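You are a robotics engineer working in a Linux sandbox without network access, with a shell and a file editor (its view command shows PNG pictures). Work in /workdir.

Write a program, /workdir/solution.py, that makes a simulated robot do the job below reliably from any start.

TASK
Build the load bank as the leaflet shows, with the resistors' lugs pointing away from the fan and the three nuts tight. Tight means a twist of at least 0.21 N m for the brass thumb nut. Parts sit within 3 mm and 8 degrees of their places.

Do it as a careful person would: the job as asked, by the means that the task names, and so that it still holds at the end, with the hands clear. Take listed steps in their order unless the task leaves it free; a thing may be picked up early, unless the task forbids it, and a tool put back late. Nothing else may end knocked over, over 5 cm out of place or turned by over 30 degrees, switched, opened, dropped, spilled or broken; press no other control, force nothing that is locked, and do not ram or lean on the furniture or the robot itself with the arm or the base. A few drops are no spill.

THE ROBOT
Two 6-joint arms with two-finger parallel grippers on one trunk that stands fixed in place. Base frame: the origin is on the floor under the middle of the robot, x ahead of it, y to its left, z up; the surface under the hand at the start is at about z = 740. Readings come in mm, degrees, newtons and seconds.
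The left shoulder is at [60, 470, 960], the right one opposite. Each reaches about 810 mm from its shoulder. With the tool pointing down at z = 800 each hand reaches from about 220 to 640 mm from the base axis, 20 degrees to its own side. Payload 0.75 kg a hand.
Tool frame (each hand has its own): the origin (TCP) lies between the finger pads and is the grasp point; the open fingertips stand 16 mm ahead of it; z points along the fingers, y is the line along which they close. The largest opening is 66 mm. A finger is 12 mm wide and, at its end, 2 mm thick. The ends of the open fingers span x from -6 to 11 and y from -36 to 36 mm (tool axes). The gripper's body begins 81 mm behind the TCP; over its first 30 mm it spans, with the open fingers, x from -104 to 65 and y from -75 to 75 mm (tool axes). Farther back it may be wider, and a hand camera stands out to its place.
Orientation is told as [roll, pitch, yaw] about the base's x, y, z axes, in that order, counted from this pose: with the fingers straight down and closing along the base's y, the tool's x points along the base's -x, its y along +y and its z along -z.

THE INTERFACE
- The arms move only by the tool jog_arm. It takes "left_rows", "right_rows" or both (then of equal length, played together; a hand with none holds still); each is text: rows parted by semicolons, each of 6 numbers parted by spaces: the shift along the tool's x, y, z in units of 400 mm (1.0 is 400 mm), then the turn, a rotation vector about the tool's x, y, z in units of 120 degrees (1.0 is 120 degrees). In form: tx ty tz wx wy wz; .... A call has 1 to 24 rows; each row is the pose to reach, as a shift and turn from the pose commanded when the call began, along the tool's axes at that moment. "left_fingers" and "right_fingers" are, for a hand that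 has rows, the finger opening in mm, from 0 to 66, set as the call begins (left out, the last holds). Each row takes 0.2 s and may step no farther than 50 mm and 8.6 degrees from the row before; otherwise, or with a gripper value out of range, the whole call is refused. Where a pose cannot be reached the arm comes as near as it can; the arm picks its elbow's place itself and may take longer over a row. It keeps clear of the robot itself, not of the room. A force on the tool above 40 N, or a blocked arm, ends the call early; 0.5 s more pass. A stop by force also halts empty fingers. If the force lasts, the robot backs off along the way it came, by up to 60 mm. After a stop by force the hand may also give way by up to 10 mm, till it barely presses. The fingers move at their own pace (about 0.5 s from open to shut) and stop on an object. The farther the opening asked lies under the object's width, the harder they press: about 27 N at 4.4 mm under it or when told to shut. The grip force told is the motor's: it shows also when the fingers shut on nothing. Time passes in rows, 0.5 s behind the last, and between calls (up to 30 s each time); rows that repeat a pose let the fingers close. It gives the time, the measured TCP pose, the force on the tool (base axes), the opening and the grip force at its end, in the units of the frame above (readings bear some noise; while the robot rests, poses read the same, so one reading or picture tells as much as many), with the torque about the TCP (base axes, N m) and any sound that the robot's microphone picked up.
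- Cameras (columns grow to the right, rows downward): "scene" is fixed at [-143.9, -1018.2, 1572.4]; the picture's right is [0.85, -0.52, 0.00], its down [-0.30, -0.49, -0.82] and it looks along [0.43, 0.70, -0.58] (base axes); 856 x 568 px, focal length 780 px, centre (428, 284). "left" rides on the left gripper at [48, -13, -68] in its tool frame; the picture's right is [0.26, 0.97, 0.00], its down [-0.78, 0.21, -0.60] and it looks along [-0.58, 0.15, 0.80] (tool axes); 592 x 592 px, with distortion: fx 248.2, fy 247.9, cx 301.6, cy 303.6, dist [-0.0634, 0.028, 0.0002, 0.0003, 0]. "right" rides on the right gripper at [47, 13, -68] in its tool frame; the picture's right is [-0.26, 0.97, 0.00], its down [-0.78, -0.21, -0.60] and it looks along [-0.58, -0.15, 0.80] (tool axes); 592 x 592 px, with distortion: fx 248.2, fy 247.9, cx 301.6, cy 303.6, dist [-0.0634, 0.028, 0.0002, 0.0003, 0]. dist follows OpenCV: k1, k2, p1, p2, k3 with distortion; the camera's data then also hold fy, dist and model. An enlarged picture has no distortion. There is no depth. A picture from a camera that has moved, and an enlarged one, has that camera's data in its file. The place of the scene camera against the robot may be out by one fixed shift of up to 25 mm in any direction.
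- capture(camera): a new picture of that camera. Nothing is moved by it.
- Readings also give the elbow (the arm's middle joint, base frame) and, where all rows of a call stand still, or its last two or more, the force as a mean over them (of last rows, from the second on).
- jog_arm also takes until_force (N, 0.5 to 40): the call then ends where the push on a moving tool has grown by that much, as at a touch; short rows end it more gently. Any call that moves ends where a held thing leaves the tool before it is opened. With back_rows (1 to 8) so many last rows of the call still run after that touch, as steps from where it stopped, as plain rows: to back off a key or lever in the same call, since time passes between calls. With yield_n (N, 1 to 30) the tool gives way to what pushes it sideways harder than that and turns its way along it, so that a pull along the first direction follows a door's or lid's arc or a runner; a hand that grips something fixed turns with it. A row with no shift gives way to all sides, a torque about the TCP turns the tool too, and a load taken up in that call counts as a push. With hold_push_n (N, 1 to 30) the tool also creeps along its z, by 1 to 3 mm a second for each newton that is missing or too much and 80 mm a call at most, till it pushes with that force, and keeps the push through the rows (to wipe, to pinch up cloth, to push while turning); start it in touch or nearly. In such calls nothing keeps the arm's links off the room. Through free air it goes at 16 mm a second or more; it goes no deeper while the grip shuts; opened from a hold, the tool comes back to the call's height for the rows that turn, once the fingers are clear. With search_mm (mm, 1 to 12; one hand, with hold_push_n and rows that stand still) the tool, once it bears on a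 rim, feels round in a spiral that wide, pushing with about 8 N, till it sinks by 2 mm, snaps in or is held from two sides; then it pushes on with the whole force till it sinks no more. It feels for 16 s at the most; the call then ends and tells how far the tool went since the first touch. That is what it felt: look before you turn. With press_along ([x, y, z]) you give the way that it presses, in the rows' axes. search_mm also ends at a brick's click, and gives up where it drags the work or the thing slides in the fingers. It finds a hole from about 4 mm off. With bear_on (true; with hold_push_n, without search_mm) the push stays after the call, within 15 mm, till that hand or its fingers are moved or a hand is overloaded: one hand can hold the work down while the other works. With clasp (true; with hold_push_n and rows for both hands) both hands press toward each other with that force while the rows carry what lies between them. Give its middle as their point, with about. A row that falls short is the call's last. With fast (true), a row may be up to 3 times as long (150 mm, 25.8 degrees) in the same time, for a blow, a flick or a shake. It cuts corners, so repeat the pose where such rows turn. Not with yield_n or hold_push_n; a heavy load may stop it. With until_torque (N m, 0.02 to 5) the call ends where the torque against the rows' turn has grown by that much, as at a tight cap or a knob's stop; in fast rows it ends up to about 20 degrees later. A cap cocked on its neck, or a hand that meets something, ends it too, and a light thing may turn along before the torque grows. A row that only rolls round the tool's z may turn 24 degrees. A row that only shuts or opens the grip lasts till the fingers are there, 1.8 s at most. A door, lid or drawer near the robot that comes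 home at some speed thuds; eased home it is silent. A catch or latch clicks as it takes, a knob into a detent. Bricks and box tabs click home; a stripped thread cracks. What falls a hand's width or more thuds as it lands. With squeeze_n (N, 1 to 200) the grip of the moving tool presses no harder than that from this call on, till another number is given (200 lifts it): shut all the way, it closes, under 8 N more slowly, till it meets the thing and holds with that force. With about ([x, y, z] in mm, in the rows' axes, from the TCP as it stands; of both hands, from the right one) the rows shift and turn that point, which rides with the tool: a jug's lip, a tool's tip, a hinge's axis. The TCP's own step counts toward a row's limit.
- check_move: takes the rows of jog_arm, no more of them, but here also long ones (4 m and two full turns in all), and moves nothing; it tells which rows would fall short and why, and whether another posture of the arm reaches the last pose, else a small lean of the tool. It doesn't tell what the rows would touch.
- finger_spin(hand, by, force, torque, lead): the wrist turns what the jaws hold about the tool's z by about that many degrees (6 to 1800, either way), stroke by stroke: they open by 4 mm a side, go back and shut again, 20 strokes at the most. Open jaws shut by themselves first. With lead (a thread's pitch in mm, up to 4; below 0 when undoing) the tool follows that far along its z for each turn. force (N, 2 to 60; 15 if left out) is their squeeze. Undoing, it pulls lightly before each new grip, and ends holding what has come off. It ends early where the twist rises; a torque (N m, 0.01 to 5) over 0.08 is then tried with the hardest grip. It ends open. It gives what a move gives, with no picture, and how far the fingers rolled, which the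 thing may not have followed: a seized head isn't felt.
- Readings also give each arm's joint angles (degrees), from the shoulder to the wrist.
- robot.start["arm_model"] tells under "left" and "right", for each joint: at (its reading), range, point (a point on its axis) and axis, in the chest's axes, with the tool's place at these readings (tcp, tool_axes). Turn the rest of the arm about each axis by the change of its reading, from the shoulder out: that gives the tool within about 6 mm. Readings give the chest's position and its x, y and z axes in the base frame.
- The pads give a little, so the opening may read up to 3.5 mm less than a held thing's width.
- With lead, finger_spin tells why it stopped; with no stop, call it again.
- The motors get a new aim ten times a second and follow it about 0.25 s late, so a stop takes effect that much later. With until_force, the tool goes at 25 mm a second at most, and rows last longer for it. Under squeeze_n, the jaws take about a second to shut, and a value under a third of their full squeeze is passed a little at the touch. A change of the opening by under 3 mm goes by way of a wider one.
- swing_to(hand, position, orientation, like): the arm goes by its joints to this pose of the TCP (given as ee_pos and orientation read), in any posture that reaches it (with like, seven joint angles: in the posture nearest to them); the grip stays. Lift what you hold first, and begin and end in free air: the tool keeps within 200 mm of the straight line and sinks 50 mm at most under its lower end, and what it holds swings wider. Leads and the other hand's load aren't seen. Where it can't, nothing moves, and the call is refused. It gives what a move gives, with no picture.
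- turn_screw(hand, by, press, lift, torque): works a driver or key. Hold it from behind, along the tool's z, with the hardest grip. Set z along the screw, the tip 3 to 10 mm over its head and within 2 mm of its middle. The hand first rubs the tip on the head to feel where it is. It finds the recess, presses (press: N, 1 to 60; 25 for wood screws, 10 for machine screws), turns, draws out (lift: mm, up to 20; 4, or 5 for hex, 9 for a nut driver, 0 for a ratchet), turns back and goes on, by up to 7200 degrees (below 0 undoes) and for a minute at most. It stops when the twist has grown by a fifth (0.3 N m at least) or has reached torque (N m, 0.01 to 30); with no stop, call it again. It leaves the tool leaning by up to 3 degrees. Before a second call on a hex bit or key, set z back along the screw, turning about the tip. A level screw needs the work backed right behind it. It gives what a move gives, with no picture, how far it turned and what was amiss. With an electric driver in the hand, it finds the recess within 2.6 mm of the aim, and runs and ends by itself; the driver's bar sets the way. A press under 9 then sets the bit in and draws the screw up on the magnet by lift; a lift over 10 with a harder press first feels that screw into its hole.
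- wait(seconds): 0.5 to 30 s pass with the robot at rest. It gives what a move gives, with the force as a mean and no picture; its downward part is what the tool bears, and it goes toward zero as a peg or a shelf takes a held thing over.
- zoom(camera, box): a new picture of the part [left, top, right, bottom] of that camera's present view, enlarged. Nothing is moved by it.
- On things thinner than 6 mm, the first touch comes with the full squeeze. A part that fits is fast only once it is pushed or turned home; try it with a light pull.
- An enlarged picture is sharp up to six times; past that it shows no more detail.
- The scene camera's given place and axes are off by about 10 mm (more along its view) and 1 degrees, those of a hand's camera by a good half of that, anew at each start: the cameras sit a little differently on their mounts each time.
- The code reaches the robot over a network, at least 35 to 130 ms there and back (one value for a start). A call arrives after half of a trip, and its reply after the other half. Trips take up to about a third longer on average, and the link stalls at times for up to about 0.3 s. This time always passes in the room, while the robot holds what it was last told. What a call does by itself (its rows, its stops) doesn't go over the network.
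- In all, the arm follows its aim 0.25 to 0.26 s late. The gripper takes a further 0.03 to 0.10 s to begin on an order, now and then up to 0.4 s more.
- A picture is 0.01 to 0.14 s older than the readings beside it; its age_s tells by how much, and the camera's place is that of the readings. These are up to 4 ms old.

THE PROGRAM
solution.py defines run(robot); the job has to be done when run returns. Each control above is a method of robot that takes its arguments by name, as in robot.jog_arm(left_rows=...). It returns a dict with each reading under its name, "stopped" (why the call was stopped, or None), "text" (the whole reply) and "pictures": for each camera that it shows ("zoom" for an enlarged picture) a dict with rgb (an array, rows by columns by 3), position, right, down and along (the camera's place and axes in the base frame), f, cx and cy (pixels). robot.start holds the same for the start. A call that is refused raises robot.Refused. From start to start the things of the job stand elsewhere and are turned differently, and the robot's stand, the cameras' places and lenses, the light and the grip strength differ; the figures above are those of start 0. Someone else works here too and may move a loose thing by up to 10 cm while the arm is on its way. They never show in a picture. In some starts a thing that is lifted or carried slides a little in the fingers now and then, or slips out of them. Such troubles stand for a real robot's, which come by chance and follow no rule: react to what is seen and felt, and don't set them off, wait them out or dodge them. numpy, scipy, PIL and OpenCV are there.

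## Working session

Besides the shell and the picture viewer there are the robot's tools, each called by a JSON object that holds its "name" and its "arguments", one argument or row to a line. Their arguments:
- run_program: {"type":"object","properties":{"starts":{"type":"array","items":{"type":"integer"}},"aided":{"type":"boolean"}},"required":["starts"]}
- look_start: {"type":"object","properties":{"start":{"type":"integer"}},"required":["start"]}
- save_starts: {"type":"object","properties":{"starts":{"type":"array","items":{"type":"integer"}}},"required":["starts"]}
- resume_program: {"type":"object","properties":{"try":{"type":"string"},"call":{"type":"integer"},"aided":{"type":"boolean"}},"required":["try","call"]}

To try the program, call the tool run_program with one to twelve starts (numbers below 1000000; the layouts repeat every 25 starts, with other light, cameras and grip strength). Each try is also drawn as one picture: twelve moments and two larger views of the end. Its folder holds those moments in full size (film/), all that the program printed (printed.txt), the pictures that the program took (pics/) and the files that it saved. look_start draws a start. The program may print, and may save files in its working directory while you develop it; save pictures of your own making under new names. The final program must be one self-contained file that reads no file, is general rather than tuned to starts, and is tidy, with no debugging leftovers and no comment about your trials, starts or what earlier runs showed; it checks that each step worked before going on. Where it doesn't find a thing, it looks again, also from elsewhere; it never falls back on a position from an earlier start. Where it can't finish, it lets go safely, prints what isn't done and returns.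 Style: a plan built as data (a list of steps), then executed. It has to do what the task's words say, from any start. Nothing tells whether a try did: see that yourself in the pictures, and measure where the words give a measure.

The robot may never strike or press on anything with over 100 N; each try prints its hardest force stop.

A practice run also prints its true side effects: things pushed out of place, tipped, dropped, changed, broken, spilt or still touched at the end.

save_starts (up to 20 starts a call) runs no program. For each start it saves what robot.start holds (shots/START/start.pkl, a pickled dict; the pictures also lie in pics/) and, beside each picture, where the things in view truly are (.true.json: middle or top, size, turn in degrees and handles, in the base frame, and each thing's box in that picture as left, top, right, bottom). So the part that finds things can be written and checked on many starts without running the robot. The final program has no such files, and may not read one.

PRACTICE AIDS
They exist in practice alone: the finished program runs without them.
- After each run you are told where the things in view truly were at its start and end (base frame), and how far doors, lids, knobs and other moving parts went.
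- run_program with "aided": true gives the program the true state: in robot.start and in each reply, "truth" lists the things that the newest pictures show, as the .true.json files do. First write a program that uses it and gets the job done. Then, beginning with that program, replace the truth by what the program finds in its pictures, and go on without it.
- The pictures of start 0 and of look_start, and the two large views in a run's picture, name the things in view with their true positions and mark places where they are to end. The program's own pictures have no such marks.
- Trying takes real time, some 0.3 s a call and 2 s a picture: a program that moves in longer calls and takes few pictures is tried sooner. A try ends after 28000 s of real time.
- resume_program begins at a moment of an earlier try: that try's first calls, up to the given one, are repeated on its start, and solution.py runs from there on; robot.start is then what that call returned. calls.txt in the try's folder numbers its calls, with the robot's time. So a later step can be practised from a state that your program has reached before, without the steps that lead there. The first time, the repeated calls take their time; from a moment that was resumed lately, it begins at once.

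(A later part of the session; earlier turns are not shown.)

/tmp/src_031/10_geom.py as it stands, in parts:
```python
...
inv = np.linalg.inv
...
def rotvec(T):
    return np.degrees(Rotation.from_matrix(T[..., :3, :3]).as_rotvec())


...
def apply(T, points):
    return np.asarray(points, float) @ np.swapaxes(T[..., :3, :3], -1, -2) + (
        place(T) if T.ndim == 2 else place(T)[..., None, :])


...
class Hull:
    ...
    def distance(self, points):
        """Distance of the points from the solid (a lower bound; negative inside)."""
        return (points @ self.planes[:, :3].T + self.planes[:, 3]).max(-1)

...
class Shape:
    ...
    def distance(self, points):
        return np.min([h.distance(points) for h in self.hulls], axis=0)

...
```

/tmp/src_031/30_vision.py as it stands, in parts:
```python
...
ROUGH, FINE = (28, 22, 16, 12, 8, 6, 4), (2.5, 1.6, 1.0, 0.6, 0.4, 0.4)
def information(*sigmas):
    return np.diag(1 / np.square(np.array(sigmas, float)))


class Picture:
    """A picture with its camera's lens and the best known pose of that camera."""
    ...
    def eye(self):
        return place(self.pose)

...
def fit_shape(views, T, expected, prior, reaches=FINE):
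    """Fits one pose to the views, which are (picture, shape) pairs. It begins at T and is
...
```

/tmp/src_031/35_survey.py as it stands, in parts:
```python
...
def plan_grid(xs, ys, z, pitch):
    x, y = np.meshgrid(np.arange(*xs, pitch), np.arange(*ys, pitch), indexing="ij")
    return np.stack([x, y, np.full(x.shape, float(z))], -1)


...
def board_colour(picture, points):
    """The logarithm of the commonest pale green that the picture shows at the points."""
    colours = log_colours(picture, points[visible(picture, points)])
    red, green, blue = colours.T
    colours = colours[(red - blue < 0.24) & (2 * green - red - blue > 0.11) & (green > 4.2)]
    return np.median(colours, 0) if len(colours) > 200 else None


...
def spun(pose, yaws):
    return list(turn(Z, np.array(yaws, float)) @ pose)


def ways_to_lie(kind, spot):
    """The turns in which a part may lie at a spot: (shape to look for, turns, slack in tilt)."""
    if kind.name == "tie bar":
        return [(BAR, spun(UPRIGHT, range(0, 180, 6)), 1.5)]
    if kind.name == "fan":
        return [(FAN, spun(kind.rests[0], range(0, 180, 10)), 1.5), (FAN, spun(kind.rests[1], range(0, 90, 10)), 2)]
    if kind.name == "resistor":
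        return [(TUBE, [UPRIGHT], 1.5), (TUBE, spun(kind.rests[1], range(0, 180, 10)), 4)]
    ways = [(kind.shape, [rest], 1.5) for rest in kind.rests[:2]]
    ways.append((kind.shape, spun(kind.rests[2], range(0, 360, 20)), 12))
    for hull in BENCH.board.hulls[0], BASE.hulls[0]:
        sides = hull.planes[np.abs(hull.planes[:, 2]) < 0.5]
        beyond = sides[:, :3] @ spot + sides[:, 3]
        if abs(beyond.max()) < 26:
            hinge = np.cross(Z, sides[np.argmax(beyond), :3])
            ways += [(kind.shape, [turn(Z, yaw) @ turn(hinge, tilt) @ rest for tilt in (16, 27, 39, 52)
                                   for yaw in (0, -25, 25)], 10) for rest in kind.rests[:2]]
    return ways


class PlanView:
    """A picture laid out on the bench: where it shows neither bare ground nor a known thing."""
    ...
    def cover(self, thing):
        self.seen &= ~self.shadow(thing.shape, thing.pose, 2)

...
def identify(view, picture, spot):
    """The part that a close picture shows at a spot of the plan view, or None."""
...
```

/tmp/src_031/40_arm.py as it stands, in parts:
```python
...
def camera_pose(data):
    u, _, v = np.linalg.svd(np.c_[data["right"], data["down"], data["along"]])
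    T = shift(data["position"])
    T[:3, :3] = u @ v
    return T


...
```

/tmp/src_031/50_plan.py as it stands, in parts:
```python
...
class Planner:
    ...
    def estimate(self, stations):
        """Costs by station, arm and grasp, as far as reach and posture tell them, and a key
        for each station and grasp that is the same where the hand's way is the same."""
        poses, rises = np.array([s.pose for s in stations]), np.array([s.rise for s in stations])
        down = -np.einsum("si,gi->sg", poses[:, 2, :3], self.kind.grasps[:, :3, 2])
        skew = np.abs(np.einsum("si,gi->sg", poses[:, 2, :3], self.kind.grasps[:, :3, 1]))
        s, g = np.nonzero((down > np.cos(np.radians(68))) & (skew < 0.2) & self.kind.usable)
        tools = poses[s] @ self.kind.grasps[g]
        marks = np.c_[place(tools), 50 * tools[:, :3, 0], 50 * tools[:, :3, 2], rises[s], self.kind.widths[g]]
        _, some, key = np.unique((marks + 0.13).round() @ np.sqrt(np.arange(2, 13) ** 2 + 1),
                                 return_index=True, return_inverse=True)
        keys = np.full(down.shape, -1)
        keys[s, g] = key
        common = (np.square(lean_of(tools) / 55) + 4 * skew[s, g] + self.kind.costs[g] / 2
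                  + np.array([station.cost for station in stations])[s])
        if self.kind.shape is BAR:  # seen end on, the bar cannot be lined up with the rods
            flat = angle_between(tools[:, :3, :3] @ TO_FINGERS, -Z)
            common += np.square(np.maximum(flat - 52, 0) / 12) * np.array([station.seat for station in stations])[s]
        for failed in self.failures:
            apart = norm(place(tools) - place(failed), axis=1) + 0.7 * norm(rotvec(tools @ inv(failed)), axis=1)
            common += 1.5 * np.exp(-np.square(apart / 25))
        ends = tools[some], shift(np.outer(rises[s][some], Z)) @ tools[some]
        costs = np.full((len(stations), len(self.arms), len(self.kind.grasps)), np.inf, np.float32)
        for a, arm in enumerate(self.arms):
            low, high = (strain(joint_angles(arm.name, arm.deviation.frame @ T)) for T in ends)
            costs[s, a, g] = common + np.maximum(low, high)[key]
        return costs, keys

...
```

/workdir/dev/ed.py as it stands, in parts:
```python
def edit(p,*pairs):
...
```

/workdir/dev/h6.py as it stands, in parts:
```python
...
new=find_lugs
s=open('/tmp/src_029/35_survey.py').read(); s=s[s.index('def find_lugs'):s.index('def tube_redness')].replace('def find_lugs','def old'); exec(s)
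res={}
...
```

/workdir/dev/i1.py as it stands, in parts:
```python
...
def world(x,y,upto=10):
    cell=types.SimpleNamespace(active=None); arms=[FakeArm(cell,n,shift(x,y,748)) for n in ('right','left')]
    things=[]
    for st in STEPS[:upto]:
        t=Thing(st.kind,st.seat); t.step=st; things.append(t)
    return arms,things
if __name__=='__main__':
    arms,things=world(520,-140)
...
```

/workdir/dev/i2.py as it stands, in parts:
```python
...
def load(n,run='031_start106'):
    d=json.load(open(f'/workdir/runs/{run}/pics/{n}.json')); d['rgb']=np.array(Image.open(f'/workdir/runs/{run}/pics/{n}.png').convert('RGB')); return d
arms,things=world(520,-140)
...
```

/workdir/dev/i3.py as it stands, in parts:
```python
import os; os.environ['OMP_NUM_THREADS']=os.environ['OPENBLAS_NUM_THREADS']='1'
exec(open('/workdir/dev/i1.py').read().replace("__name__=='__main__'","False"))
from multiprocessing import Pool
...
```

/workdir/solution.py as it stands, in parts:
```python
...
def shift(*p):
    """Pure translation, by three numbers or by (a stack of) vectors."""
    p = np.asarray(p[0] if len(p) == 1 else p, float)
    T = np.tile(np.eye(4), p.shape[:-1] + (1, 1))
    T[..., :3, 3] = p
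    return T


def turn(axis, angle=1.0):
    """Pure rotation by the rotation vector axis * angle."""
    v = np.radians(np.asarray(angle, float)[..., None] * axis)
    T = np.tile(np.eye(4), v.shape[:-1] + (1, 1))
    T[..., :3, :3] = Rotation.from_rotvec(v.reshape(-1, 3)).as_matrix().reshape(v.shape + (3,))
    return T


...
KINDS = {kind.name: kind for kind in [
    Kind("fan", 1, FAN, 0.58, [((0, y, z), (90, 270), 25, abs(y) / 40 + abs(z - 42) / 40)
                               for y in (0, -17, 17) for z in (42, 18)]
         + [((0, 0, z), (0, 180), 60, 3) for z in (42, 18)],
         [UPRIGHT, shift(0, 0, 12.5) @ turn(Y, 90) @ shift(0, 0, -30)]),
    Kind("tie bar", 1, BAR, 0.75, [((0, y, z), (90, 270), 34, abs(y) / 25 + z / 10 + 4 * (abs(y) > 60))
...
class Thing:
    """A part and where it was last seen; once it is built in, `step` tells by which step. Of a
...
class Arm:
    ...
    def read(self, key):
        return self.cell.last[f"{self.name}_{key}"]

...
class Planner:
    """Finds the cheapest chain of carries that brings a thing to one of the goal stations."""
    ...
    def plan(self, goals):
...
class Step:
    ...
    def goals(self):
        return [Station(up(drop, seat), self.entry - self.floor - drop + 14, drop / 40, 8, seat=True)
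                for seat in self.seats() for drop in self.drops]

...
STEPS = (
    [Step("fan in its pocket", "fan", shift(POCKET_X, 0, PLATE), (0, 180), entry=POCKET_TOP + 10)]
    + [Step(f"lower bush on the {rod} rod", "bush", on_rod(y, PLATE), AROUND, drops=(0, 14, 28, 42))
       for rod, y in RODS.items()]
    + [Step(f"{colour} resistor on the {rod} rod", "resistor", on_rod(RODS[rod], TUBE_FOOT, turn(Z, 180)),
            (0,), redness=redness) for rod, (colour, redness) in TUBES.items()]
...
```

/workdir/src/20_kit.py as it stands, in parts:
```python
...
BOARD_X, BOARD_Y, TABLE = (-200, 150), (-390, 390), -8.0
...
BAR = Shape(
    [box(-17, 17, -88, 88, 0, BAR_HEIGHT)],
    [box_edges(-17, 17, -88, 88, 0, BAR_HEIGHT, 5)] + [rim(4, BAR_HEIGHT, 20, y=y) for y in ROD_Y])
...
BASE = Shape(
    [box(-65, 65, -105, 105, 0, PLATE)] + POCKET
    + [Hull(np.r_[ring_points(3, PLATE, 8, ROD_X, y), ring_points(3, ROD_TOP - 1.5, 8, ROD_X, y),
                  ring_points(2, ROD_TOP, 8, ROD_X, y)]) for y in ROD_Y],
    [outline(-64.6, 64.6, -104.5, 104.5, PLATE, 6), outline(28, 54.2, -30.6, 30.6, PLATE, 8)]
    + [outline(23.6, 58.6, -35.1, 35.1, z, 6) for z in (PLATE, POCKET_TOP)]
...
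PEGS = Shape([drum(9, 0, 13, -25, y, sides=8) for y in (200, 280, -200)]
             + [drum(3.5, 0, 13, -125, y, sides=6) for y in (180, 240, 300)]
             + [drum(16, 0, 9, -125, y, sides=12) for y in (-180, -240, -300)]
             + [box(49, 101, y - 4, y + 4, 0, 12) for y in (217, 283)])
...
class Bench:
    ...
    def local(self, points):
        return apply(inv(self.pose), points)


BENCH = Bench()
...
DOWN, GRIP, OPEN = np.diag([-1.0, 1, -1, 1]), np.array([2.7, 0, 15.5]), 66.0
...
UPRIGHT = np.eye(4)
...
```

{"name": "run_program", "arguments": {
  "starts": [125,133,110,111,88,64,66,93,70,96,72,74]
}}

```text
start 125: the program ran to its end; ended at 1260 s after 936 calls; force stops 0; side effects: none; picture: runs/033_start125/film.png
truly, at the start (base frame, mm): ceramic bush middle [409.0, 192.0, 756.0], turned 115.0 degrees; ceramic bush middle [395.0, -370.0, 758.0], turned 180.0 degrees; green resistor middle [641.0, -122.0, 793.0], turned -34.0 degrees; ceramic bush middle [387.0, 127.0, 756.0], turned 71.0 degrees; ceramic bush middle [395.0, -430.0, 758.0], turned 180.0 degrees; brown resistor middle [440.0, -326.0, 793.0], turned 95.0 degrees; ceramic bush middle [305.0, -14.0, 748.0], turned -118.0 degrees; ceramic bush middle [395.0, -490.0, 758.0], turned 180.0 degrees; black resistor middle [509.0, 53.0, 793.0], turned 82.0 degrees; red tie bar middle [595.0, 60.0, 763.0], turned -90.0 degrees; cooling fan middle [540.0, -499.0, 778.0], turned 136.0 degrees; brass thumb nut middle [323.0, -145.0, 755.0], turned -117.0 degrees; brass thumb nut middle [312.0, -209.0, 751.0], turned -108.0 degrees; brass thumb nut middle [649.0, -323.0, 755.0], turned -18.0 degrees; load bank kit board middle [495.0, -190.0, 750.0], turned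 -90.0 degrees; load bank base middle [520.0, -190.0, 818.0], turned -90.0 degrees
truly, at the end (base frame, mm): ceramic bush middle [494.0, -255.0, 766.0], turned 58.0 degrees; green resistor middle [488.0, -125.0, 813.0], turned -91.0 degrees; ceramic bush middle [493.0, -190.0, 766.0], turned -19.0 degrees; ceramic bush middle [495.0, -255.0, 859.0], turned -180.0 degrees; brown resistor middle [487.0, -190.0, 813.0], turned -89.0 degrees; ceramic bush middle [494.0, -126.0, 766.0], turned -120.0 degrees; ceramic bush middle [494.0, -190.0, 859.0], turned -179.0 degrees; black resistor middle [488.0, -256.0, 813.0], turned -90.0 degrees; red tie bar middle [494.0, -190.0, 871.0], turned 91.0 degrees; cooling fan middle [560.0, -190.0, 788.0], turned 91.0 degrees; brass thumb nut middle [494.0, -255.0, 881.0], turned -28.0 degrees; brass thumb nut middle [494.0, -190.0, 881.0], turned 87.0 degrees
black resistor on the right rod: the resistor slipped out of the fingers; looking again
The load bank is built and its nuts are tight.

start 133: the program ran to its end; ended at 1363 s after 979 calls; force stops 0; side effects: none; picture: runs/033_start133/film.png
truly, at the start (base frame, mm): ceramic bush middle [516.0, 169.0, 756.0], turned -32.0 degrees; ceramic bush middle [395.0, -370.0, 758.0], turned 180.0 degrees; green resistor middle [400.0, 141.0, 793.0], turned -98.0 degrees; ceramic bush middle [659.0, -140.0, 756.0], turned 27.0 degrees; ceramic bush middle [395.0, -430.0, 758.0], turned 180.0 degrees; brown resistor middle [566.0, -452.0, 793.0], turned -61.0 degrees; ceramic bush middle [458.0, 120.0, 756.0], turned 46.0 degrees; ceramic bush middle [395.0, -490.0, 758.0], turned 180.0 degrees; black resistor middle [333.0, 45.0, 793.0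], turned -65.0 degrees; red tie bar middle [595.0, 60.0, 763.0], turned -90.0 degrees; cooling fan middle [378.0, -295.0, 778.0], turned -152.0 degrees; brass thumb nut middle [422.0, -58.0, 755.0], turned 78.0 degrees; brass thumb nut middle [411.0, 15.0, 755.0], turned 78.0 degrees; brass thumb nut middle [668.0, -69.0, 755.0], turned -100.0 degrees; load bank kit board middle [495.0, -190.0, 750.0], turned -90.0 degrees; load bank base middle [520.0, -190.0, 818.0], turned -90.0 degrees
truly, at the end (base frame, mm): ceramic bush middle [493.0, -190.0, 766.0], turned -92.0 degrees; green resistor middle [487.0, -126.0, 813.0], turned -90.0 degrees; ceramic bush middle [494.0, -125.0, 766.0], turned -2.0 degrees; brown resistor middle [488.0, -191.0, 813.0], turned -90.0 degrees; ceramic bush middle [494.0, -255.0, 766.0], turned -119.0 degrees; black resistor middle [489.0, -255.0, 813.0], turned -90.0 degrees; red tie bar middle [494.0, -190.0, 871.0], turned -90.0 degrees; cooling fan middle [560.0, -189.0, 788.0], turned -90.0 degrees; brass thumb nut middle [494.0, -190.0, 881.0], turned -128.0 degrees; brass thumb nut middle [494.0, -255.0, 881.0], turned -1.0 degrees; brass thumb nut middle [493.0, -125.0, 881.0], turned 104.0 degrees
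brown resistor on the middle rod: the resistor slipped out of the fingers; looking again
The load bank is built and its nuts are tight.

start 110: the program ran to its end; ended at 1904 s after 1269 calls; force stops 0; side effects: none; picture: runs/033_start110/film.png
truly, at the start (base frame, mm): ceramic bush middle [306.0, -41.0, 753.0], turned 61.0 degrees; ceramic bush middle [395.0, -170.0, 758.0], turned 180.0 degrees; green resistor middle [361.0, 48.0, 793.0], turned -38.0 degrees; ceramic bush middle [666.0, 284.0, 756.0], turned -12.0 degrees; ceramic bush middle [395.0, -230.0, 758.0], turned 180.0 degrees; brown resistor middle [330.0, -342.0, 793.0], turned -100.0 degrees; ceramic bush middle [308.0, 358.0, 753.0], turned -153.0 degrees; ceramic bush middle [395.0, -290.0, 758.0], turned 180.0 degrees; black resistor middle [502.0, 374.0, 793.0], turned 56.0 degrees; red tie bar middle [595.0, 260.0, 763.0], turned -90.0 degrees; cooling fan middle [547.0, -318.0, 778.0], turned 66.0 degrees; brass thumb nut middle [651.0, -85.0, 755.0], turned -131.0 degrees; brass thumb nut middle [347.0, -106.0, 755.0], turned -178.0 degrees; brass thumb nut middle [344.0, 112.0, 755.0], turned 12.0 degrees; load bank kit board middle [495.0, 10.0, 750.0], turned -90.0 degrees; load bank base middle [520.0, 10.0, 818.0], turned -90.0 degrees
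truly, at the end (base frame, mm): ceramic bush middle [495.0, 9.0, 766.0], turned -100.0 degrees; ceramic bush middle [496.0, 74.0, 859.0], turned -77.0 degrees; green resistor middle [490.0, 74.0, 813.0], turned -90.0 degrees; ceramic bush middle [496.0, 74.0, 766.0], turned -43.0 degrees; ceramic bush middle [495.0, 9.0, 859.0], turned -61.0 degrees; brown resistor middle [489.0, 10.0, 813.0], turned -90.0 degrees; ceramic bush middle [495.0, -56.0, 859.0], turned -61.0 degrees; black resistor middle [489.0, -55.0, 813.0], turned -91.0 degrees; red tie bar middle [496.0, 9.0, 871.0], turned -91.0 degrees; cooling fan middle [561.0, 10.0, 788.0], turned 90.0 degrees; brass thumb nut middle [495.0, -56.0, 881.0], turned 177.0 degrees; brass thumb nut middle [495.0, 9.0, 881.0], turned 122.0 degrees; brass thumb nut middle [495.0, 74.0, 881.0], turned -21.0 degrees
The load bank is built and its nuts are tight.

start 111: the program ran to its end; ended at 1629 s after 1110 calls; force stops 0; side effects: none; picture: runs/033_start111/film.png
truly, at the start (base frame, mm): ceramic bush middle [320.0, 148.0, 756.0], turned 100.0 degrees; ceramic bush middle [345.0, -270.0, 758.0], turned 180.0 degrees; green resistor middle [349.0, -174.0, 793.0], turned -30.0 degrees; ceramic bush middle [263.0, -94.0, 754.0], turned 69.0 degrees; ceramic bush middle [345.0, -330.0, 758.0], turned 180.0 degrees; brown resistor middle [588.0, -164.0, 793.0], turned -44.0 degrees; ceramic bush middle [429.0, 247.0, 756.0], turned 115.0 degrees; ceramic bush middle [345.0, -390.0, 758.0], turned 180.0 degrees; black resistor middle [267.0, 357.0, 753.0], turned -176.0 degrees; red tie bar middle [545.0, 160.0, 763.0], turned -90.0 degrees; cooling fan middle [347.0, -96.0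, 778.0], turned 139.0 degrees; brass thumb nut middle [293.0, 50.0, 755.0], turned -8.0 degrees; brass thumb nut middle [263.0, 108.0, 752.0], turned 69.0 degrees; brass thumb nut middle [275.0, 2.0, 755.0], turned 166.0 degrees; load bank base middle [470.0, -90.0, 818.0], turned -90.0 degrees; load bank kit board middle [445.0, -90.0, 750.0], turned -90.0 degrees
truly, at the end (base frame, mm): ceramic bush middle [445.0, -91.0, 766.0], turned 55.0 degrees; green resistor middle [437.0, -25.0, 813.0], turned -89.0 degrees; ceramic bush middle [444.0, -26.0, 766.0], turned -114.0 degrees; ceramic bush middle [445.0, -91.0, 859.0], turned 74.0 degrees; brown resistor middle [438.0, -90.0, 813.0], turned -90.0 degrees; ceramic bush middle [445.0, -156.0, 766.0], turned -111.0 degrees; ceramic bush middle [444.0, -26.0, 859.0], turned 90.0 degrees; black resistor middle [439.0, -156.0, 813.0], turned -90.0 degrees; red tie bar middle [444.0, -90.0, 871.0], turned -90.0 degrees; cooling fan middle [511.0, -90.0, 788.0], turned -90.0 degrees; brass thumb nut middle [444.0, -26.0, 881.0], turned 108.0 degrees; brass thumb nut middle [444.0, -156.0, 881.0], turned 138.0 degrees; brass thumb nut middle [444.0, -91.0, 881.0], turned 108.0 degrees
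The load bank is built and its nuts are tight.

start 88: the program ran to its end; ended at 1229 s after 913 calls; force stops 2, the hardest at 40 N; side effects: none; picture: runs/033_start88/film.png
truly, at the start (base frame, mm): ceramic bush middle [362.0, 269.0, 756.0], turned 54.0 degrees; ceramic bush middle [395.0, -270.0, 758.0], turned 180.0 degrees; green resistor middle [528.0, 261.0, 793.0], turned -64.0 degrees; ceramic bush middle [437.0, 139.0, 756.0], turned 19.0 degrees; ceramic bush middle [395.0, -330.0, 758.0], turned 180.0 degrees; brown resistor middle [457.0, -374.0, 793.0], turned -117.0 degrees; ceramic bush middle [452.0, 286.0, 756.0], turned 35.0 degrees; ceramic bush middle [395.0, -390.0, 758.0], turned 180.0 degrees; black resistor middle [518.0, 84.0, 793.0], turned 76.0 degrees; red tie bar middle [595.0, 160.0, 763.0], turned -90.0 degrees; brass thumb nut middle [341.0, 193.0, 755.0], turned 43.0 degrees; brass thumb nut middle [313.0, 63.0, 752.0], turned 102.0 degrees; brass thumb nut middle [310.0, -417.0, 749.0], turned -51.0 degrees; load bank kit board middle [495.0, -90.0, 750.0], turned -90.0 degrees; load bank base middle [520.0, -90.0, 818.0], turned -90.0 degrees
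truly, at the end (base frame, mm): ceramic bush middle [488.0, -96.0, 783.0], turned 168.0 degrees; ceramic bush middle [395.0, -270.0, 758.0], turned 180.0 degrees; green resistor middle [529.0, 261.0, 793.0], turned -64.0 degrees; ceramic bush middle [487.0, -95.0, 766.0], turned -44.0 degrees; ceramic bush middle [395.0, -330.0, 758.0], turned 180.0 degrees; brown resistor middle [457.0, -374.0, 793.0], turned -117.0 degrees; ceramic bush middle [484.0, -30.0, 766.0], turned -67.0 degrees; ceramic bush middle [378.0, -169.0, 763.0], turned -148.0 degrees; black resistor middle [519.0, 84.0, 793.0], turned 76.0 degrees; red tie bar middle [595.0, 160.0, 763.0], turned -90.0 degrees; cooling fan middle [553.0, -92.0, 788.0], turned -87.0 degrees; brass thumb nut middle [341.0, 193.0, 755.0], turned 43.0 degrees; brass thumb nut middle [313.0, 63.0, 751.0], turned 102.0 degrees; brass thumb nut middle [310.0, -417.0, 749.0], turned -51.0 degrees
lower bush on the middle rod: the bush slipped out of the fingers; looking again
lower bush on the middle rod: stopped in row 5 (right hand): the force on the tool passed its limit ; looking again
lower bush on the middle rod: stopped in row 1 (right hand): the held thing left the tool; the comma; looking again
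lower bush on the middle rod: stopped in row 1 (right hand): the force on the tool passed its limit ; looking again
Giving up: it did not work out in many tries
Not done: lower bush on the middle rod; lower bush on the right rod; green resistor on the left rod; brown resistor on the middle rod; black resistor on the right rod; upper bush on the left rod; upper bush on the middle rod; upper bush on the right rod; tie bar over the rods; nut tight on the left rod; nut tight on the middle rod; nut tight on the right rod

start 64: the program ran to its end; ended at 642 s after 461 calls; force stops 0; side effects: none; picture: runs/033_start64/film.png
truly, at the start (base frame, mm): ceramic bush middle [601.0, -42.0, 756.0], turned -30.0 degrees; ceramic bush middle [345.0, -320.0, 758.0], turned 180.0 degrees; green resistor middle [610.0, 21.0, 793.0], turned 170.0 degrees; ceramic bush middle [319.0, -98.0, 756.0], turned 160.0 degrees; ceramic bush middle [345.0, -380.0, 758.0], turned 180.0 degrees; brown resistor middle [313.0, -528.0, 793.0], turned -37.0 degrees; ceramic bush middle [303.0, 190.0, 756.0], turned 94.0 degrees; ceramic bush middle [345.0, -440.0, 758.0], turned 180.0 degrees; black resistor middle [305.0, 247.0, 793.0], turned 156.0 degrees; red tie bar middle [545.0, 110.0, 763.0], turned -90.0 degrees; cooling fan middle [525.0, -298.0, 778.0], turned 19.0 degrees; brass thumb nut middle [391.0, 29.0, 755.0], turned -32.0 degrees; brass thumb nut middle [576.0, -216.0, 755.0], turned -72.0 degrees; brass thumb nut middle [298.0, -191.0, 755.0], turned 82.0 degrees; load bank base middle [470.0, -140.0, 818.0], turned -90.0 degrees; load bank kit board middle [445.0, -140.0, 750.0], turned -90.0 degrees
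truly, at the end (base frame, mm): ceramic bush middle [445.0, -140.0, 766.0], turned -76.0 degrees; ceramic bush middle [445.0, -75.0, 859.0], turned -30.0 degrees; green resistor middle [439.0, -75.0, 813.0], turned -90.0 degrees; ceramic bush middle [445.0, -76.0, 766.0], turned -156.0 degrees; ceramic bush middle [445.0, -205.0, 859.0], turned 180.0 degrees; brown resistor middle [439.0, -140.0, 813.0], turned -90.0 degrees; ceramic bush middle [445.0, -205.0, 766.0], turned 150.0 degrees; ceramic bush middle [445.0, -140.0, 859.0], turned 180.0 degrees; black resistor middle [438.0, -205.0, 813.0], turned -90.0 degrees; red tie bar middle [509.0, 89.0, 759.0], turned -95.0 degrees; cooling fan middle [511.0, -140.0, 788.0], turned 90.0 degrees; brass thumb nut middle [391.0, 29.0, 755.0], turned -32.0 degrees; brass thumb nut middle [576.0, -216.0, 755.0], turned -72.0 degrees; brass thumb nut middle [298.0, -191.0, 755.0], turned 82.0 degrees
fan in its pocket: the fan slipped out of the fingers; looking again
tie bar over the rods: the tie bar slipped out of the fingers; looking again
Giving up: no tie bar can be found and brought to its place
Not done: tie bar over the rods; nut tight on the left rod; nut tight on the middle rod; nut tight on the right rod

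start 66: the program ran to its end; ended at 1448 s after 995 calls; force stops 0; side effects: none; picture: runs/033_start66/film.png
truly, at the start (base frame, mm): ceramic bush middle [608.0, 124.0, 756.0], turned 56.0 degrees; ceramic bush middle [345.0, -220.0, 758.0], turned 180.0 degrees; green resistor middle [613.0, 257.0, 793.0], turned 5.0 degrees; ceramic bush middle [292.0, 219.0, 756.0], turned -23.0 degrees; ceramic bush middle [345.0, -280.0, 758.0], turned 180.0 degrees; brown resistor middle [280.0, 23.0, 793.0], turned 101.0 degrees; ceramic bush middle [388.0, 233.0, 756.0], turned 6.0 degrees; ceramic bush middle [345.0, -340.0, 758.0], turned 180.0 degrees; black resistor middle [445.0, 132.0, 793.0], turned 84.0 degrees; red tie bar middle [545.0, 210.0, 763.0], turned -90.0 degrees; cooling fan middle [418.0, -343.0, 778.0], turned 149.0 degrees; brass thumb nut middle [346.0, -86.0, 755.0], turned -78.0 degrees; brass thumb nut middle [291.0, -181.0, 755.0], turned 115.0 degrees; brass thumb nut middle [571.0, 69.0, 755.0], turned 169.0 degrees; load bank base middle [470.0, -40.0, 818.0], turned -90.0 degrees; load bank kit board middle [445.0, -40.0, 750.0], turned -90.0 degrees
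truly, at the end (base frame, mm): ceramic bush middle [445.0, 24.0, 766.0], turned 26.0 degrees; ceramic bush middle [446.0, 24.0, 859.0], turned -45.0 degrees; green resistor middle [439.0, 23.0, 813.0], turned -92.0 degrees; ceramic bush middle [445.0, -41.0, 859.0], turned -61.0 degrees; brown resistor middle [439.0, -40.0, 813.0], turned -90.0 degrees; black resistor middle [439.0, -105.0, 813.0], turned -90.0 degrees; red tie bar middle [446.0, -42.0, 871.0], turned -90.0 degrees; cooling fan middle [512.0, -41.0, 788.0], turned 90.0 degrees; brass thumb nut middle [445.0, 24.0, 881.0], turned -127.0 degrees; brass thumb nut middle [445.0, -41.0, 881.0], turned -152.0 degrees; brass thumb nut middle [445.0, -106.0, 881.0], turned 83.0 degrees
The load bank is built and its nuts are tight.

start 93: the program ran to its end; ended at 2016 s after 1311 calls; force stops 0; side effects: none; picture: runs/033_start93/film.png
truly, at the start (base frame, mm): ceramic bush middle [362.0, 158.0, 756.0], turned -124.0 degrees; ceramic bush middle [395.0, -170.0, 758.0], turned 180.0 degrees; green resistor middle [423.0, 212.0, 793.0], turned 66.0 degrees; ceramic bush middle [335.0, 279.0, 756.0], turned -138.0 degrees; ceramic bush middle [395.0, -230.0, 758.0], turned 180.0 degrees; brown resistor middle [396.0, -343.0, 793.0], turned 60.0 degrees; ceramic bush middle [635.0, 138.0, 756.0], turned -56.0 degrees; ceramic bush middle [395.0, -290.0, 758.0], turned 180.0 degrees; black resistor middle [478.0, 353.0, 793.0], turned 116.0 degrees; red tie bar middle [595.0, 260.0, 763.0], turned -90.0 degrees; cooling fan middle [656.0, -287.0, 778.0], turned 165.0 degrees; brass thumb nut middle [612.0, -149.0, 755.0], turned 69.0 degrees; brass thumb nut middle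 [303.0, -175.0, 747.0], turned 138.0 degrees; brass thumb nut middle [314.0, 86.0, 752.0], turned 103.0 degrees; load bank kit board middle [495.0, 10.0, 750.0], turned -90.0 degrees; load bank base middle [520.0, 10.0, 818.0], turned -90.0 degrees
truly, at the end (base frame, mm): ceramic bush middle [495.0, 75.0, 766.0], turned 120.0 degrees; ceramic bush middle [496.0, 11.0, 859.0], turned -59.0 degrees; green resistor middle [489.0, 75.0, 813.0], turned -89.0 degrees; ceramic bush middle [497.0, -54.0, 766.0], turned 135.0 degrees; ceramic bush middle [495.0, 76.0, 859.0], turned -74.0 degrees; brown resistor middle [490.0, 11.0, 813.0], turned -88.0 degrees; ceramic bush middle [496.0, 11.0, 766.0], turned -39.0 degrees; black resistor middle [491.0, -53.0, 813.0], turned -90.0 degrees; red tie bar middle [496.0, 10.0, 871.0], turned -89.0 degrees; cooling fan middle [562.0, 12.0, 788.0], turned -89.0 degrees; brass thumb nut middle [496.0, 11.0, 881.0], turned 30.0 degrees; brass thumb nut middle [495.0, 76.0, 881.0], turned -113.0 degrees
The load bank is built and its nuts are tight.

start 70: the program ran to its end; ended at 1210 s after 881 calls; force stops 0; side effects: none; picture: runs/033_start70/film.png
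truly, at the start (base frame, mm): ceramic bush middle [366.0, -153.0, 756.0], turned 95.0 degrees; ceramic bush middle [395.0, -470.0, 758.0], turned 180.0 degrees; green resistor middle [498.0, -119.0, 793.0], turned 156.0 degrees; ceramic bush middle [305.0, 49.0, 752.0], turned -129.0 degrees; ceramic bush middle [395.0, -530.0, 758.0], turned 180.0 degrees; brown resistor middle [364.0, -402.0, 793.0], turned -163.0 degrees; ceramic bush middle [631.0, -234.0, 756.0], turned 159.0 degrees; ceramic bush middle [395.0, -590.0, 758.0], turned 180.0 degrees; black resistor middle [541.0, -15.0, 793.0], turned -167.0 degrees; red tie bar middle [595.0, -40.0, 763.0], turned -90.0 degrees; cooling fan middle [457.0, -601.0, 778.0], turned -139.0 degrees; brass thumb nut middle [554.0, -456.0, 755.0], turned 96.0 degrees; brass thumb nut middle [477.0, -22.0, 755.0], turned -57.0 degrees; brass thumb nut middle [330.0, -254.0, 755.0], turned 176.0 degrees; load bank base middle [520.0, -290.0, 818.0], turned -90.0 degrees; load bank kit board middle [495.0, -290.0, 750.0], turned -90.0 degrees
truly, at the end (base frame, mm): ceramic bush middle [494.0, -225.0, 766.0], turned 95.0 degrees; ceramic bush middle [494.0, -355.0, 859.0], turned -180.0 degrees; green resistor middle [488.0, -224.0, 813.0], turned -90.0 degrees; ceramic bush middle [494.0, -355.0, 766.0], turned -132.0 degrees; ceramic bush middle [494.0, -290.0, 859.0], turned -180.0 degrees; brown resistor middle [488.0, -291.0, 813.0], turned -89.0 degrees; ceramic bush middle [494.0, -290.0, 766.0], turned -66.0 degrees; ceramic bush middle [494.0, -225.0, 859.0], turned 180.0 degrees; black resistor middle [487.0, -354.0, 813.0], turned -89.0 degrees; red tie bar middle [495.0, -290.0, 871.0], turned -90.0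 degrees; cooling fan middle [560.0, -290.0, 788.0], turned 90.0 degrees; brass thumb nut middle [494.0, -225.0, 881.0], turned 72.0 degrees; brass thumb nut middle [494.0, -355.0, 881.0], turned -141.0 degrees; brass thumb nut middle [494.0, -290.0, 881.0], turned 125.0 degrees; load bank kit board middle [495.0, -290.0, 750.0], turned -90.0 degrees; load bank base middle [519.0, -290.0, 818.0], turned -90.0 degrees
The load bank is built and its nuts are tight.

start 96: the program ran to its end; ended at 1504 s after 1031 calls; force stops 0; side effects: none; picture: runs/033_start96/film.png
truly, at the start (base frame, mm): ceramic bush middle [439.0, 65.0, 756.0], turned -176.0 degrees; ceramic bush middle [395.0, -270.0, 758.0], turned 180.0 degrees; green resistor middle [636.0, -173.0, 793.0], turned 8.0 degrees; ceramic bush middle [311.0, -31.0, 753.0], turned 127.0 degrees; ceramic bush middle [395.0, -330.0, 758.0], turned 180.0 degrees; brown resistor middle [628.0, -47.0, 793.0], turned 143.0 degrees; ceramic bush middle [323.0, 190.0, 756.0], turned 97.0 degrees; ceramic bush middle [395.0, -390.0, 758.0], turned 180.0 degrees; black resistor middle [648.0, 49.0, 793.0], turned 3.0 degrees; red tie bar middle [595.0, 160.0, 763.0], turned -90.0 degrees; cooling fan middle [565.0, -254.0, 778.0], turned 92.0 degrees; brass thumb nut middle [414.0, -101.0, 755.0], turned 22.0 degrees; brass thumb nut middle [397.0, -198.0, 755.0], turned 155.0 degrees; brass thumb nut middle [310.0, -343.0, 749.0], turned 122.0 degrees; load bank kit board middle [495.0, -90.0, 750.0], turned -90.0 degrees; load bank base middle [520.0, -90.0, 818.0], turned -90.0 degrees
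truly, at the end (base frame, mm): ceramic bush middle [495.0, -90.0, 766.0], turned 124.0 degrees; ceramic bush middle [495.0, -90.0, 859.0], turned 0.0 degrees; green resistor middle [487.0, -25.0, 813.0], turned -91.0 degrees; ceramic bush middle [494.0, -25.0, 766.0], turned -57.0 degrees; brown resistor middle [489.0, -90.0, 813.0], turned -90.0 degrees; ceramic bush middle [495.0, -155.0, 766.0], turned 142.0 degrees; ceramic bush middle [495.0, -25.0, 859.0], turned -30.0 degrees; black resistor middle [489.0, -156.0, 813.0], turned -90.0 degrees; red tie bar middle [495.0, -90.0, 871.0], turned -90.0 degrees; cooling fan middle [561.0, -90.0, 788.0], turned 90.0 degrees; brass thumb nut middle [494.0, -25.0, 881.0], turned -5.0 degrees; brass thumb nut middle [494.0, -90.0, 881.0], turned 106.0 degrees; brass thumb nut middle [495.0, -155.0, 881.0], turned -51.0 degrees
The load bank is built and its nuts are tight.

start 72: the program ran to its end; ended at 1879 s after 1233 calls; force stops 0; side effects: none; picture: runs/033_start72/film.png
truly, at the start (base frame, mm): ceramic bush middle [331.0, 213.0, 756.0], turned -48.0 degrees; ceramic bush middle [395.0, -270.0, 758.0], turned -180.0 degrees; green resistor middle [498.0, 231.0, 793.0], turned -85.0 degrees; ceramic bush middle [532.0, 285.0, 756.0], turned 49.0 degrees; ceramic bush middle [395.0, -330.0, 758.0], turned -180.0 degrees; brown resistor middle [388.0, -205.0, 793.0], turned -44.0 degrees; ceramic bush middle [656.0, 160.0, 756.0], turned -24.0 degrees; ceramic bush middle [395.0, -390.0, 758.0], turned -180.0 degrees; black resistor middle [407.0, 283.0, 793.0], turned 47.0 degrees; red tie bar middle [595.0, 160.0, 763.0], turned -90.0 degrees; cooling fan middle [521.0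, -399.0, 778.0], turned 128.0 degrees; brass thumb nut middle [334.0, -4.0, 755.0], turned -73.0 degrees; brass thumb nut middle [412.0, 167.0, 755.0], turned -109.0 degrees; brass thumb nut middle [322.0, -210.0, 755.0], turned 34.0 degrees; load bank kit board middle [495.0, -90.0, 750.0], turned -90.0 degrees; load bank base middle [520.0, -90.0, 818.0], turned -90.0 degrees
truly, at the end (base frame, mm): ceramic bush middle [489.0, -25.0, 766.0], turned -165.0 degrees; ceramic bush middle [491.0, -90.0, 859.0], turned -28.0 degrees; green resistor middle [483.0, -26.0, 813.0], turned -88.0 degrees; ceramic bush middle [492.0, -89.0, 766.0], turned 138.0 degrees; ceramic bush middle [489.0, -25.0, 859.0], turned -28.0 degrees; brown resistor middle [485.0, -89.0, 813.0], turned -88.0 degrees; ceramic bush middle [494.0, -154.0, 766.0], turned -67.0 degrees; ceramic bush middle [494.0, -155.0, 859.0], turned -43.0 degrees; black resistor middle [488.0, -155.0, 813.0], turned -88.0 degrees; red tie bar middle [490.0, -90.0, 871.0], turned -88.0 degrees; cooling fan middle [557.0, -87.0, 788.0], turned -88.0 degrees; brass thumb nut middle [491.0, -90.0, 881.0], turned -145.0 degrees; brass thumb nut middle [494.0, -155.0, 881.0], turned 167.0 degrees; brass thumb nut middle [489.0, -25.0, 881.0], turned 47.0 degrees
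The load bank is built and its nuts are tight.

start 74: the program ran to its end; ended at 666 s after 479 calls; force stops 0; side effects: bank black broken; picture: runs/033_start74/film.png
truly, at the start (base frame, mm): ceramic bush middle [260.0, -336.0, 753.0], turned 89.0 degrees; ceramic bush middle [345.0, -420.0, 758.0], turned -180.0 degrees; green resistor middle [401.0, -69.0, 793.0], turned -101.0 degrees; ceramic bush middle [599.0, -112.0, 756.0], turned 165.0 degrees; ceramic bush middle [345.0, -480.0, 758.0], turned -180.0 degrees; brown resistor middle [499.0, -579.0, 793.0], turned -18.0 degrees; ceramic bush middle [350.0, 108.0, 756.0], turned -11.0 degrees; ceramic bush middle [345.0, -540.0, 758.0], turned -180.0 degrees; black resistor middle [274.0, -209.0, 793.0], turned -134.0 degrees; red tie bar middle [545.0, 10.0, 763.0], turned -90.0 degrees; cooling fan middle [418.0, -531.0, 778.0], turned -113.0 degrees; brass thumb nut middle [398.0, -395.0, 755.0], turned -24.0 degrees; brass thumb nut middle [398.0, 5.0, 755.0], turned 27.0 degrees; brass thumb nut middle [535.0, -395.0, 755.0], turned 180.0 degrees; load bank base middle [470.0, -240.0, 818.0], turned -90.0 degrees; load bank kit board middle [445.0, -240.0, 750.0], turned -90.0 degrees
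truly, at the end (base frame, mm): ceramic bush middle [445.0, -305.0, 766.0], turned 41.0 degrees; ceramic bush middle [345.0, -420.0, 758.0], turned 180.0 degrees; green resistor middle [438.0, -174.0, 813.0], turned -90.0 degrees; ceramic bush middle [445.0, -240.0, 766.0], turned 135.0 degrees; ceramic bush middle [345.0, -480.0, 758.0], turned 180.0 degrees; brown resistor middle [438.0, -240.0, 813.0], turned -91.0 degrees; ceramic bush middle [445.0, -174.0, 766.0], turned -102.0 degrees; ceramic bush middle [345.0, -540.0, 758.0], turned 180.0 degrees; black resistor middle [-9774.0, -9558.0, -59962.0], turned 49.0 degrees; red tie bar middle [545.0, 10.0, 763.0], turned -90.0 degrees; cooling fan middle [511.0, -240.0, 788.0], turned -90.0 degrees; brass thumb nut middle [398.0, -395.0, 755.0], turned -24.0 degrees; brass thumb nut middle [398.0, 5.0, 755.0], turned 27.0 degrees; brass thumb nut middle [535.0, -395.0, 755.0], turned 180.0 degrees; load bank kit board middle [445.0, -240.0, 750.0], turned -90.0 degrees; load bank base middle [470.0, -240.0, 818.0], turned -90.0 degrees
black resistor on the right rod: the resistor slipped out of the fingers; looking again
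Giving up: a resistor cannot be found
Not done: black resistor on the right rod; upper bush on the left rod; upper bush on the middle rod; upper bush on the right rod; tie bar over the rods; nut tight on the left rod; nut tight on the middle rod; nut tight on the right rod
```

```bash
cd /workdir && cmp solution.py /tmp/final_032.py; python3 - <<'E'
from PIL import Image, ImageDraw
import glob,os
def pics(s): return sorted(glob.glob(f'runs/033_start{s}/pics/*.png'),key=lambda f:int(os.path.basename(f).split('_')[0]))
W=Image.new('RGB',(1600,1200))
fs=pics(64)[-4:]+[f'runs/033_start74/film/'+f for f in sorted(os.listdir('runs/033_start74/film'))[6:10]]+pics(88)[-4:]
for i,f in enumerate(fs):
    im=Image.open(f).convert('RGB'); im.thumbnail((400,400)); ImageDraw.Draw(im).text((3,3),f[9:],fill='yellow'); W.paste(im,(i%4*400,i//4*400))
W.save('pics/m.png')
print([os.path.basename(f) for f in pics(64)[-8:]]); print([os.path.basename(f)[:-4] for f in pics(74)[-110:]])
E
python3 - <<'E'
exec(open('/workdir/dev/i1.py').read().replace("__name__=='__main__'","False"))
arms,things=world(470,-140)
for dz,tilt in ((8,0),(12,0),(8,7),(8,-7)):
    bar=Thing(KINDS['tie bar'],shift(39,229,dz)@turn(Z,-5)@turn(X,tilt)); leg=Planner(arms,things+[bar],bar).plan(STEPS[10].goals()); print(dz,tilt,leg and leg.cost)
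E
```

```text
['490_left.png', '492_left.png', '493_zoom.png', '498_zoom.png', '504_left.png', '505_zoom.png', '506_zoom.png', '507_zoom.png']
['268_zoom', '278_zoom', '281_right', '282_zoom', '291_zoom', '293_zoom', '298_zoom', '302_right', '303_zoom', '305_right', '307_right', '308_zoom', '314_zoom', '320_right', '322_right', '324_right', '328_left', '332_right', '334_right', '336_right', '338_right', '340_right', '341_zoom', '343_right', '344_zoom', '346_right', '348_right', '352_left', '355_right', '357_right', '358_zoom', '360_right', '362_right', '365_right', '367_right', '370_left', '373_right', '375_right', '377_right', '379_right', '383_left', '386_right', '388_right', '390_right', '392_right', '395_left', '399_right', '401_right', '402_zoom', '403_zoom', '405_right', '406_zoom', '408_right', '409_zoom', '410_zoom', '411_zoom', '412_zoom', '415_left', '419_right', '421_right', '422_zoom', '424_right', '427_left', '430_right', '432_right', '435_right', '437_right', '439_right', '440_zoom', '442_right', '443_zoom', '445_right', '447_right', '450_left', '453_right', '456_right', '457_zoom', '459_right', '461_right', '462_zoom', '464_right', '466_right', '469_left', '472_right', '474_right', '477_right', '479_right', '482_left', '485_right', '487_right', '489_right', '491_right', '494_left', '498_right', '500_right', '501_zoom', '502_zoom', '504_right', '505_zoom', '507_right', '508_zoom', '509_zoom', '510_zoom', '511_zoom', '514_left', '517_right', '520_right', '522_right', '523_zoom', '525_right']
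8 0 4.7376785
12 0 4.2057986
8 7 3.7221758
8 -7 4.814686
```

View /workdir/pics/m.png

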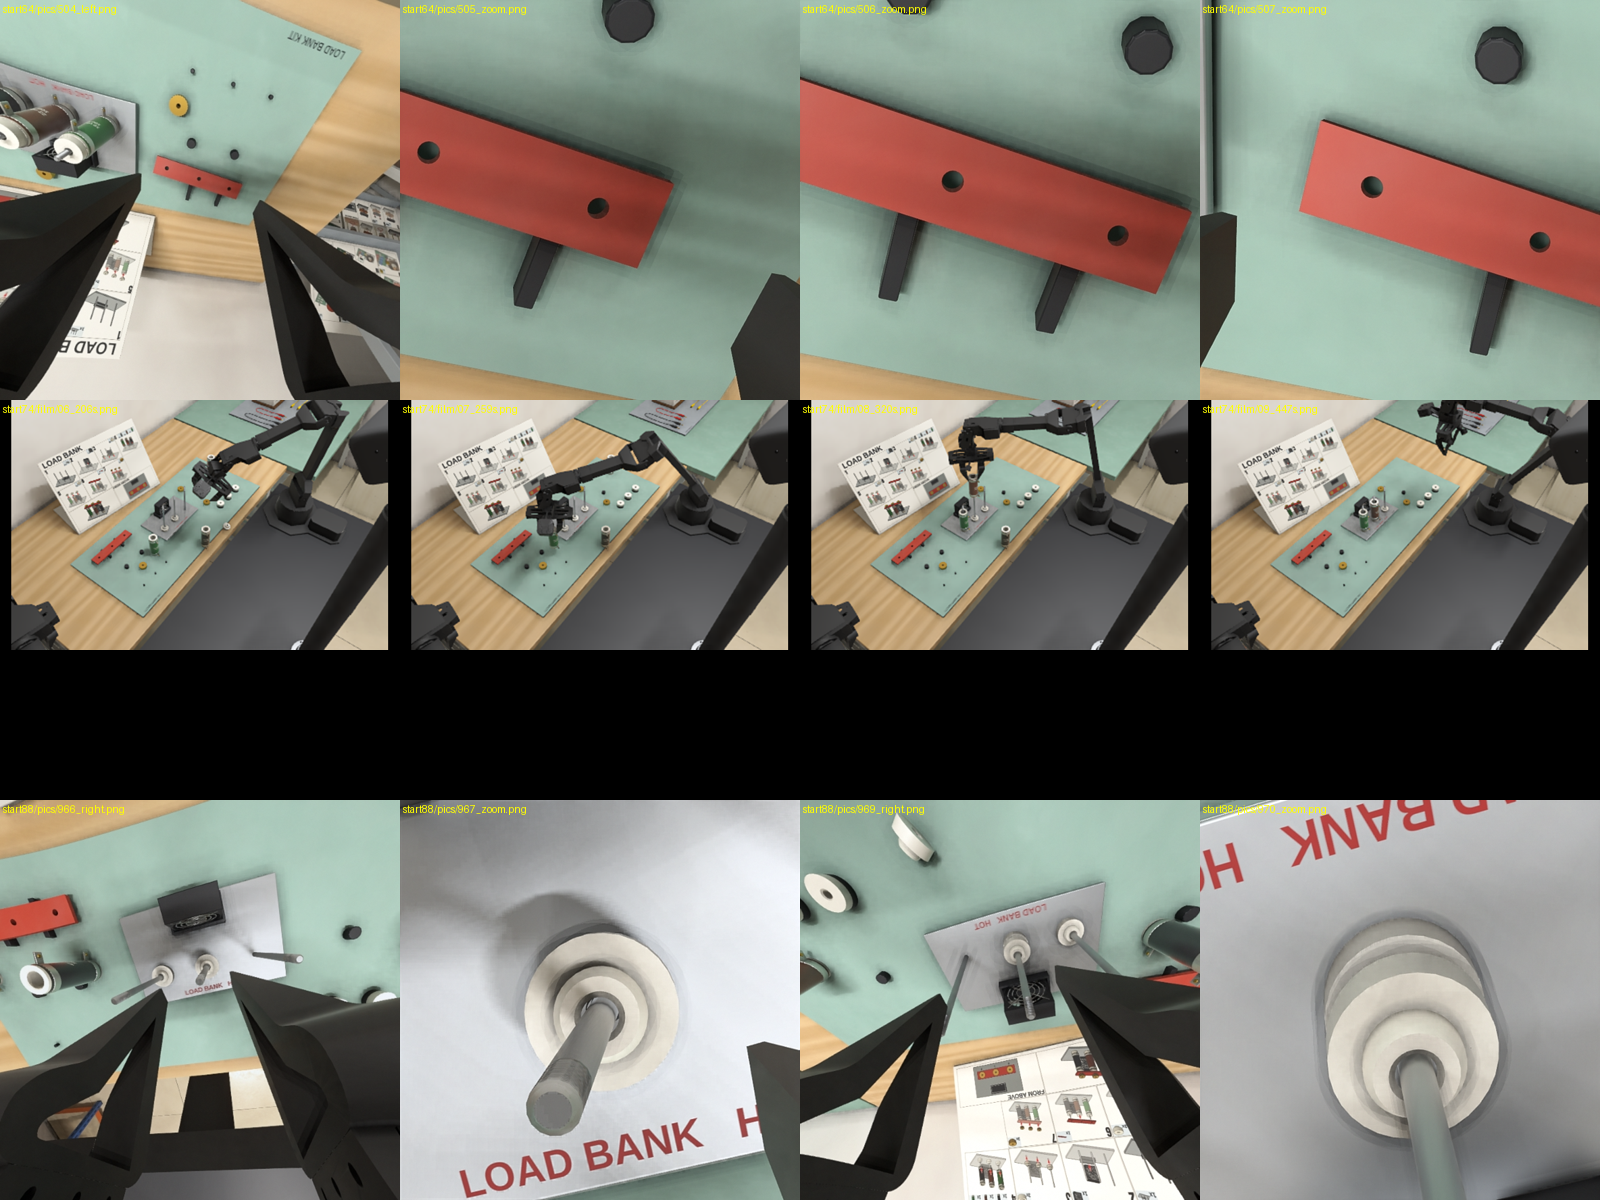

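```bash
cd /workdir && cp -r src /tmp/src_032 && cat > dev/i4.py <<'E'
exec(open('/workdir/dev/i1.py').read().replace("__name__=='__main__'","False"))
import json
from PIL import Image
np.set_printoptions(precision=1,suppress=True,linewidth=200)
def load(n,run='033_start64'):
    d=json.load(open(f'/workdir/runs/{run}/pics/{n}.json')); d['rgb']=np.array(Image.open(f'/workdir/runs/{run}/pics/{n}.png').convert('RGB')); return d
arms,things=world(470,-140)
w=load('504_left'); cam=inv(shift(470,-140,748))@camera_pose(w); P=Picture(w,cam); P.blockers=[(t.shape,t.pose,1.5) for t in things]
best=max((fit_shape([(P,BENCH.kit)],shift(x,y,0),UPRIGHT,information(30,30,30,4,4,4),ROUGH+FINE) for y in (0,-20,20) for x in (0,-20,20)),key=lambda f:f.quality)
print('kit',best.quality); cam=inv(best.pose)@cam; P.pose=cam
view=PlanView(P,board_colour(P,plan_grid(BOARD_X,BOARD_Y,0,4)))
for t in things: view.cover(t)
for n in ('505_zoom','506_zoom','507_zoom'):
    Q=Picture(load(n),cam); Q.blockers=P.blockers
    u=(Q.size/2-Q.centre)/Q.focal; ray=cam[:3,:3]@np.r_[u,1]; spot=Q.eye-ray*Q.eye[2]/ray[2]
    t0=time.time(); t=identify(view,Q,spot); dt=time.time()-t0
    leg=t and Planner(arms,things+[t],t).plan(STEPS[10].goals())
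    print(n,spot,round(dt,1),t and (t.kind.name,t.middle,rotvec(t.pose)),leg and (leg.cost,apply(leg.grasp,GRIP),leg.arm.name,leg.station.seat))
E
timeout 60 python3 dev/i4.py; python3 - <<'E'
exec(open('/workdir/dev/ed.py').read())
edit('35_survey.py',("""        return [(BAR, spun(UPRIGHT, range(0, 180, 6)), 1.5)]
""","""        leaning = [(BAR, spun(turn(Y, 24), range(0, 360, 6)), 10)] if propped else []
        return [(BAR, spun(UPRIGHT, range(0, 180, 6)), 1.5)] + leaning
"""))
s=open('/workdir/src/35_survey.py').read()
s=s.replace("""        leaning = [(BAR, spun(turn(Y, 24), range(0, 360, 6)), 10)] if propped else []
""","""        propped = min(BASE.distance(spot), PEGS.distance(BENCH.local(spot))) < 60
        leaning = [(BAR, spun(turn(Y, 24), range(0, 360, 6)), 10)] if propped else []
""")
open('/workdir/src/35_survey.py','w').write(s)
edit('50_plan.py',("""        s, g = np.nonzero((down > np.cos(np.radians(68))) & (skew < 0.2) & self.kind.usable)
""","""        level = skew < (0.55 if self.kind.shape is BAR else 0.2)  # a bar may lean on something
        s, g = np.nonzero((down > np.cos(np.radians(68))) & level & self.kind.usable)
"""))
E
timeout 60 python3 dev/i4.py
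```

```text
kit 0.8270134296457647
505_zoom [ 49.  298.2   0. ] 1.3 None None
506_zoom [ 48.9 250.3   0. ] 1.3 None None
507_zoom [ 41.4 174.7   0. ] 0.7 ('tie bar', array([ 37.5, 229.8,  11.5]), array([-22. ,  -3.6, 174.3])) None
kit 0.8270134296457647
505_zoom [ 49.  298.2   0. ] 1.1 ('tie bar', array([ 34.9, 228.3,  17.2]), array([-42.3,  -5.3, 170.5])) (np.float32(4.7215295), array([ 0. , 16. ,  2.5]), 'right', True)
506_zoom [ 48.9 250.3   0. ] 1.1 ('tie bar', array([ 35.3, 228.8,  16.3]), array([-42.6,  -4.2, 170.3])) (np.float32(4.8506184), array([ 0. , 16. ,  2.5]), 'right', True)
507_zoom [ 41.4 174.7   0. ] 1.0 ('tie bar', array([ 37.1, 229. ,  13.1]), array([-42.7,  -0.6, 169.7])) (np.float32(5.687599), array([ 0. , 16. ,  4.7]), 'right', True)
```

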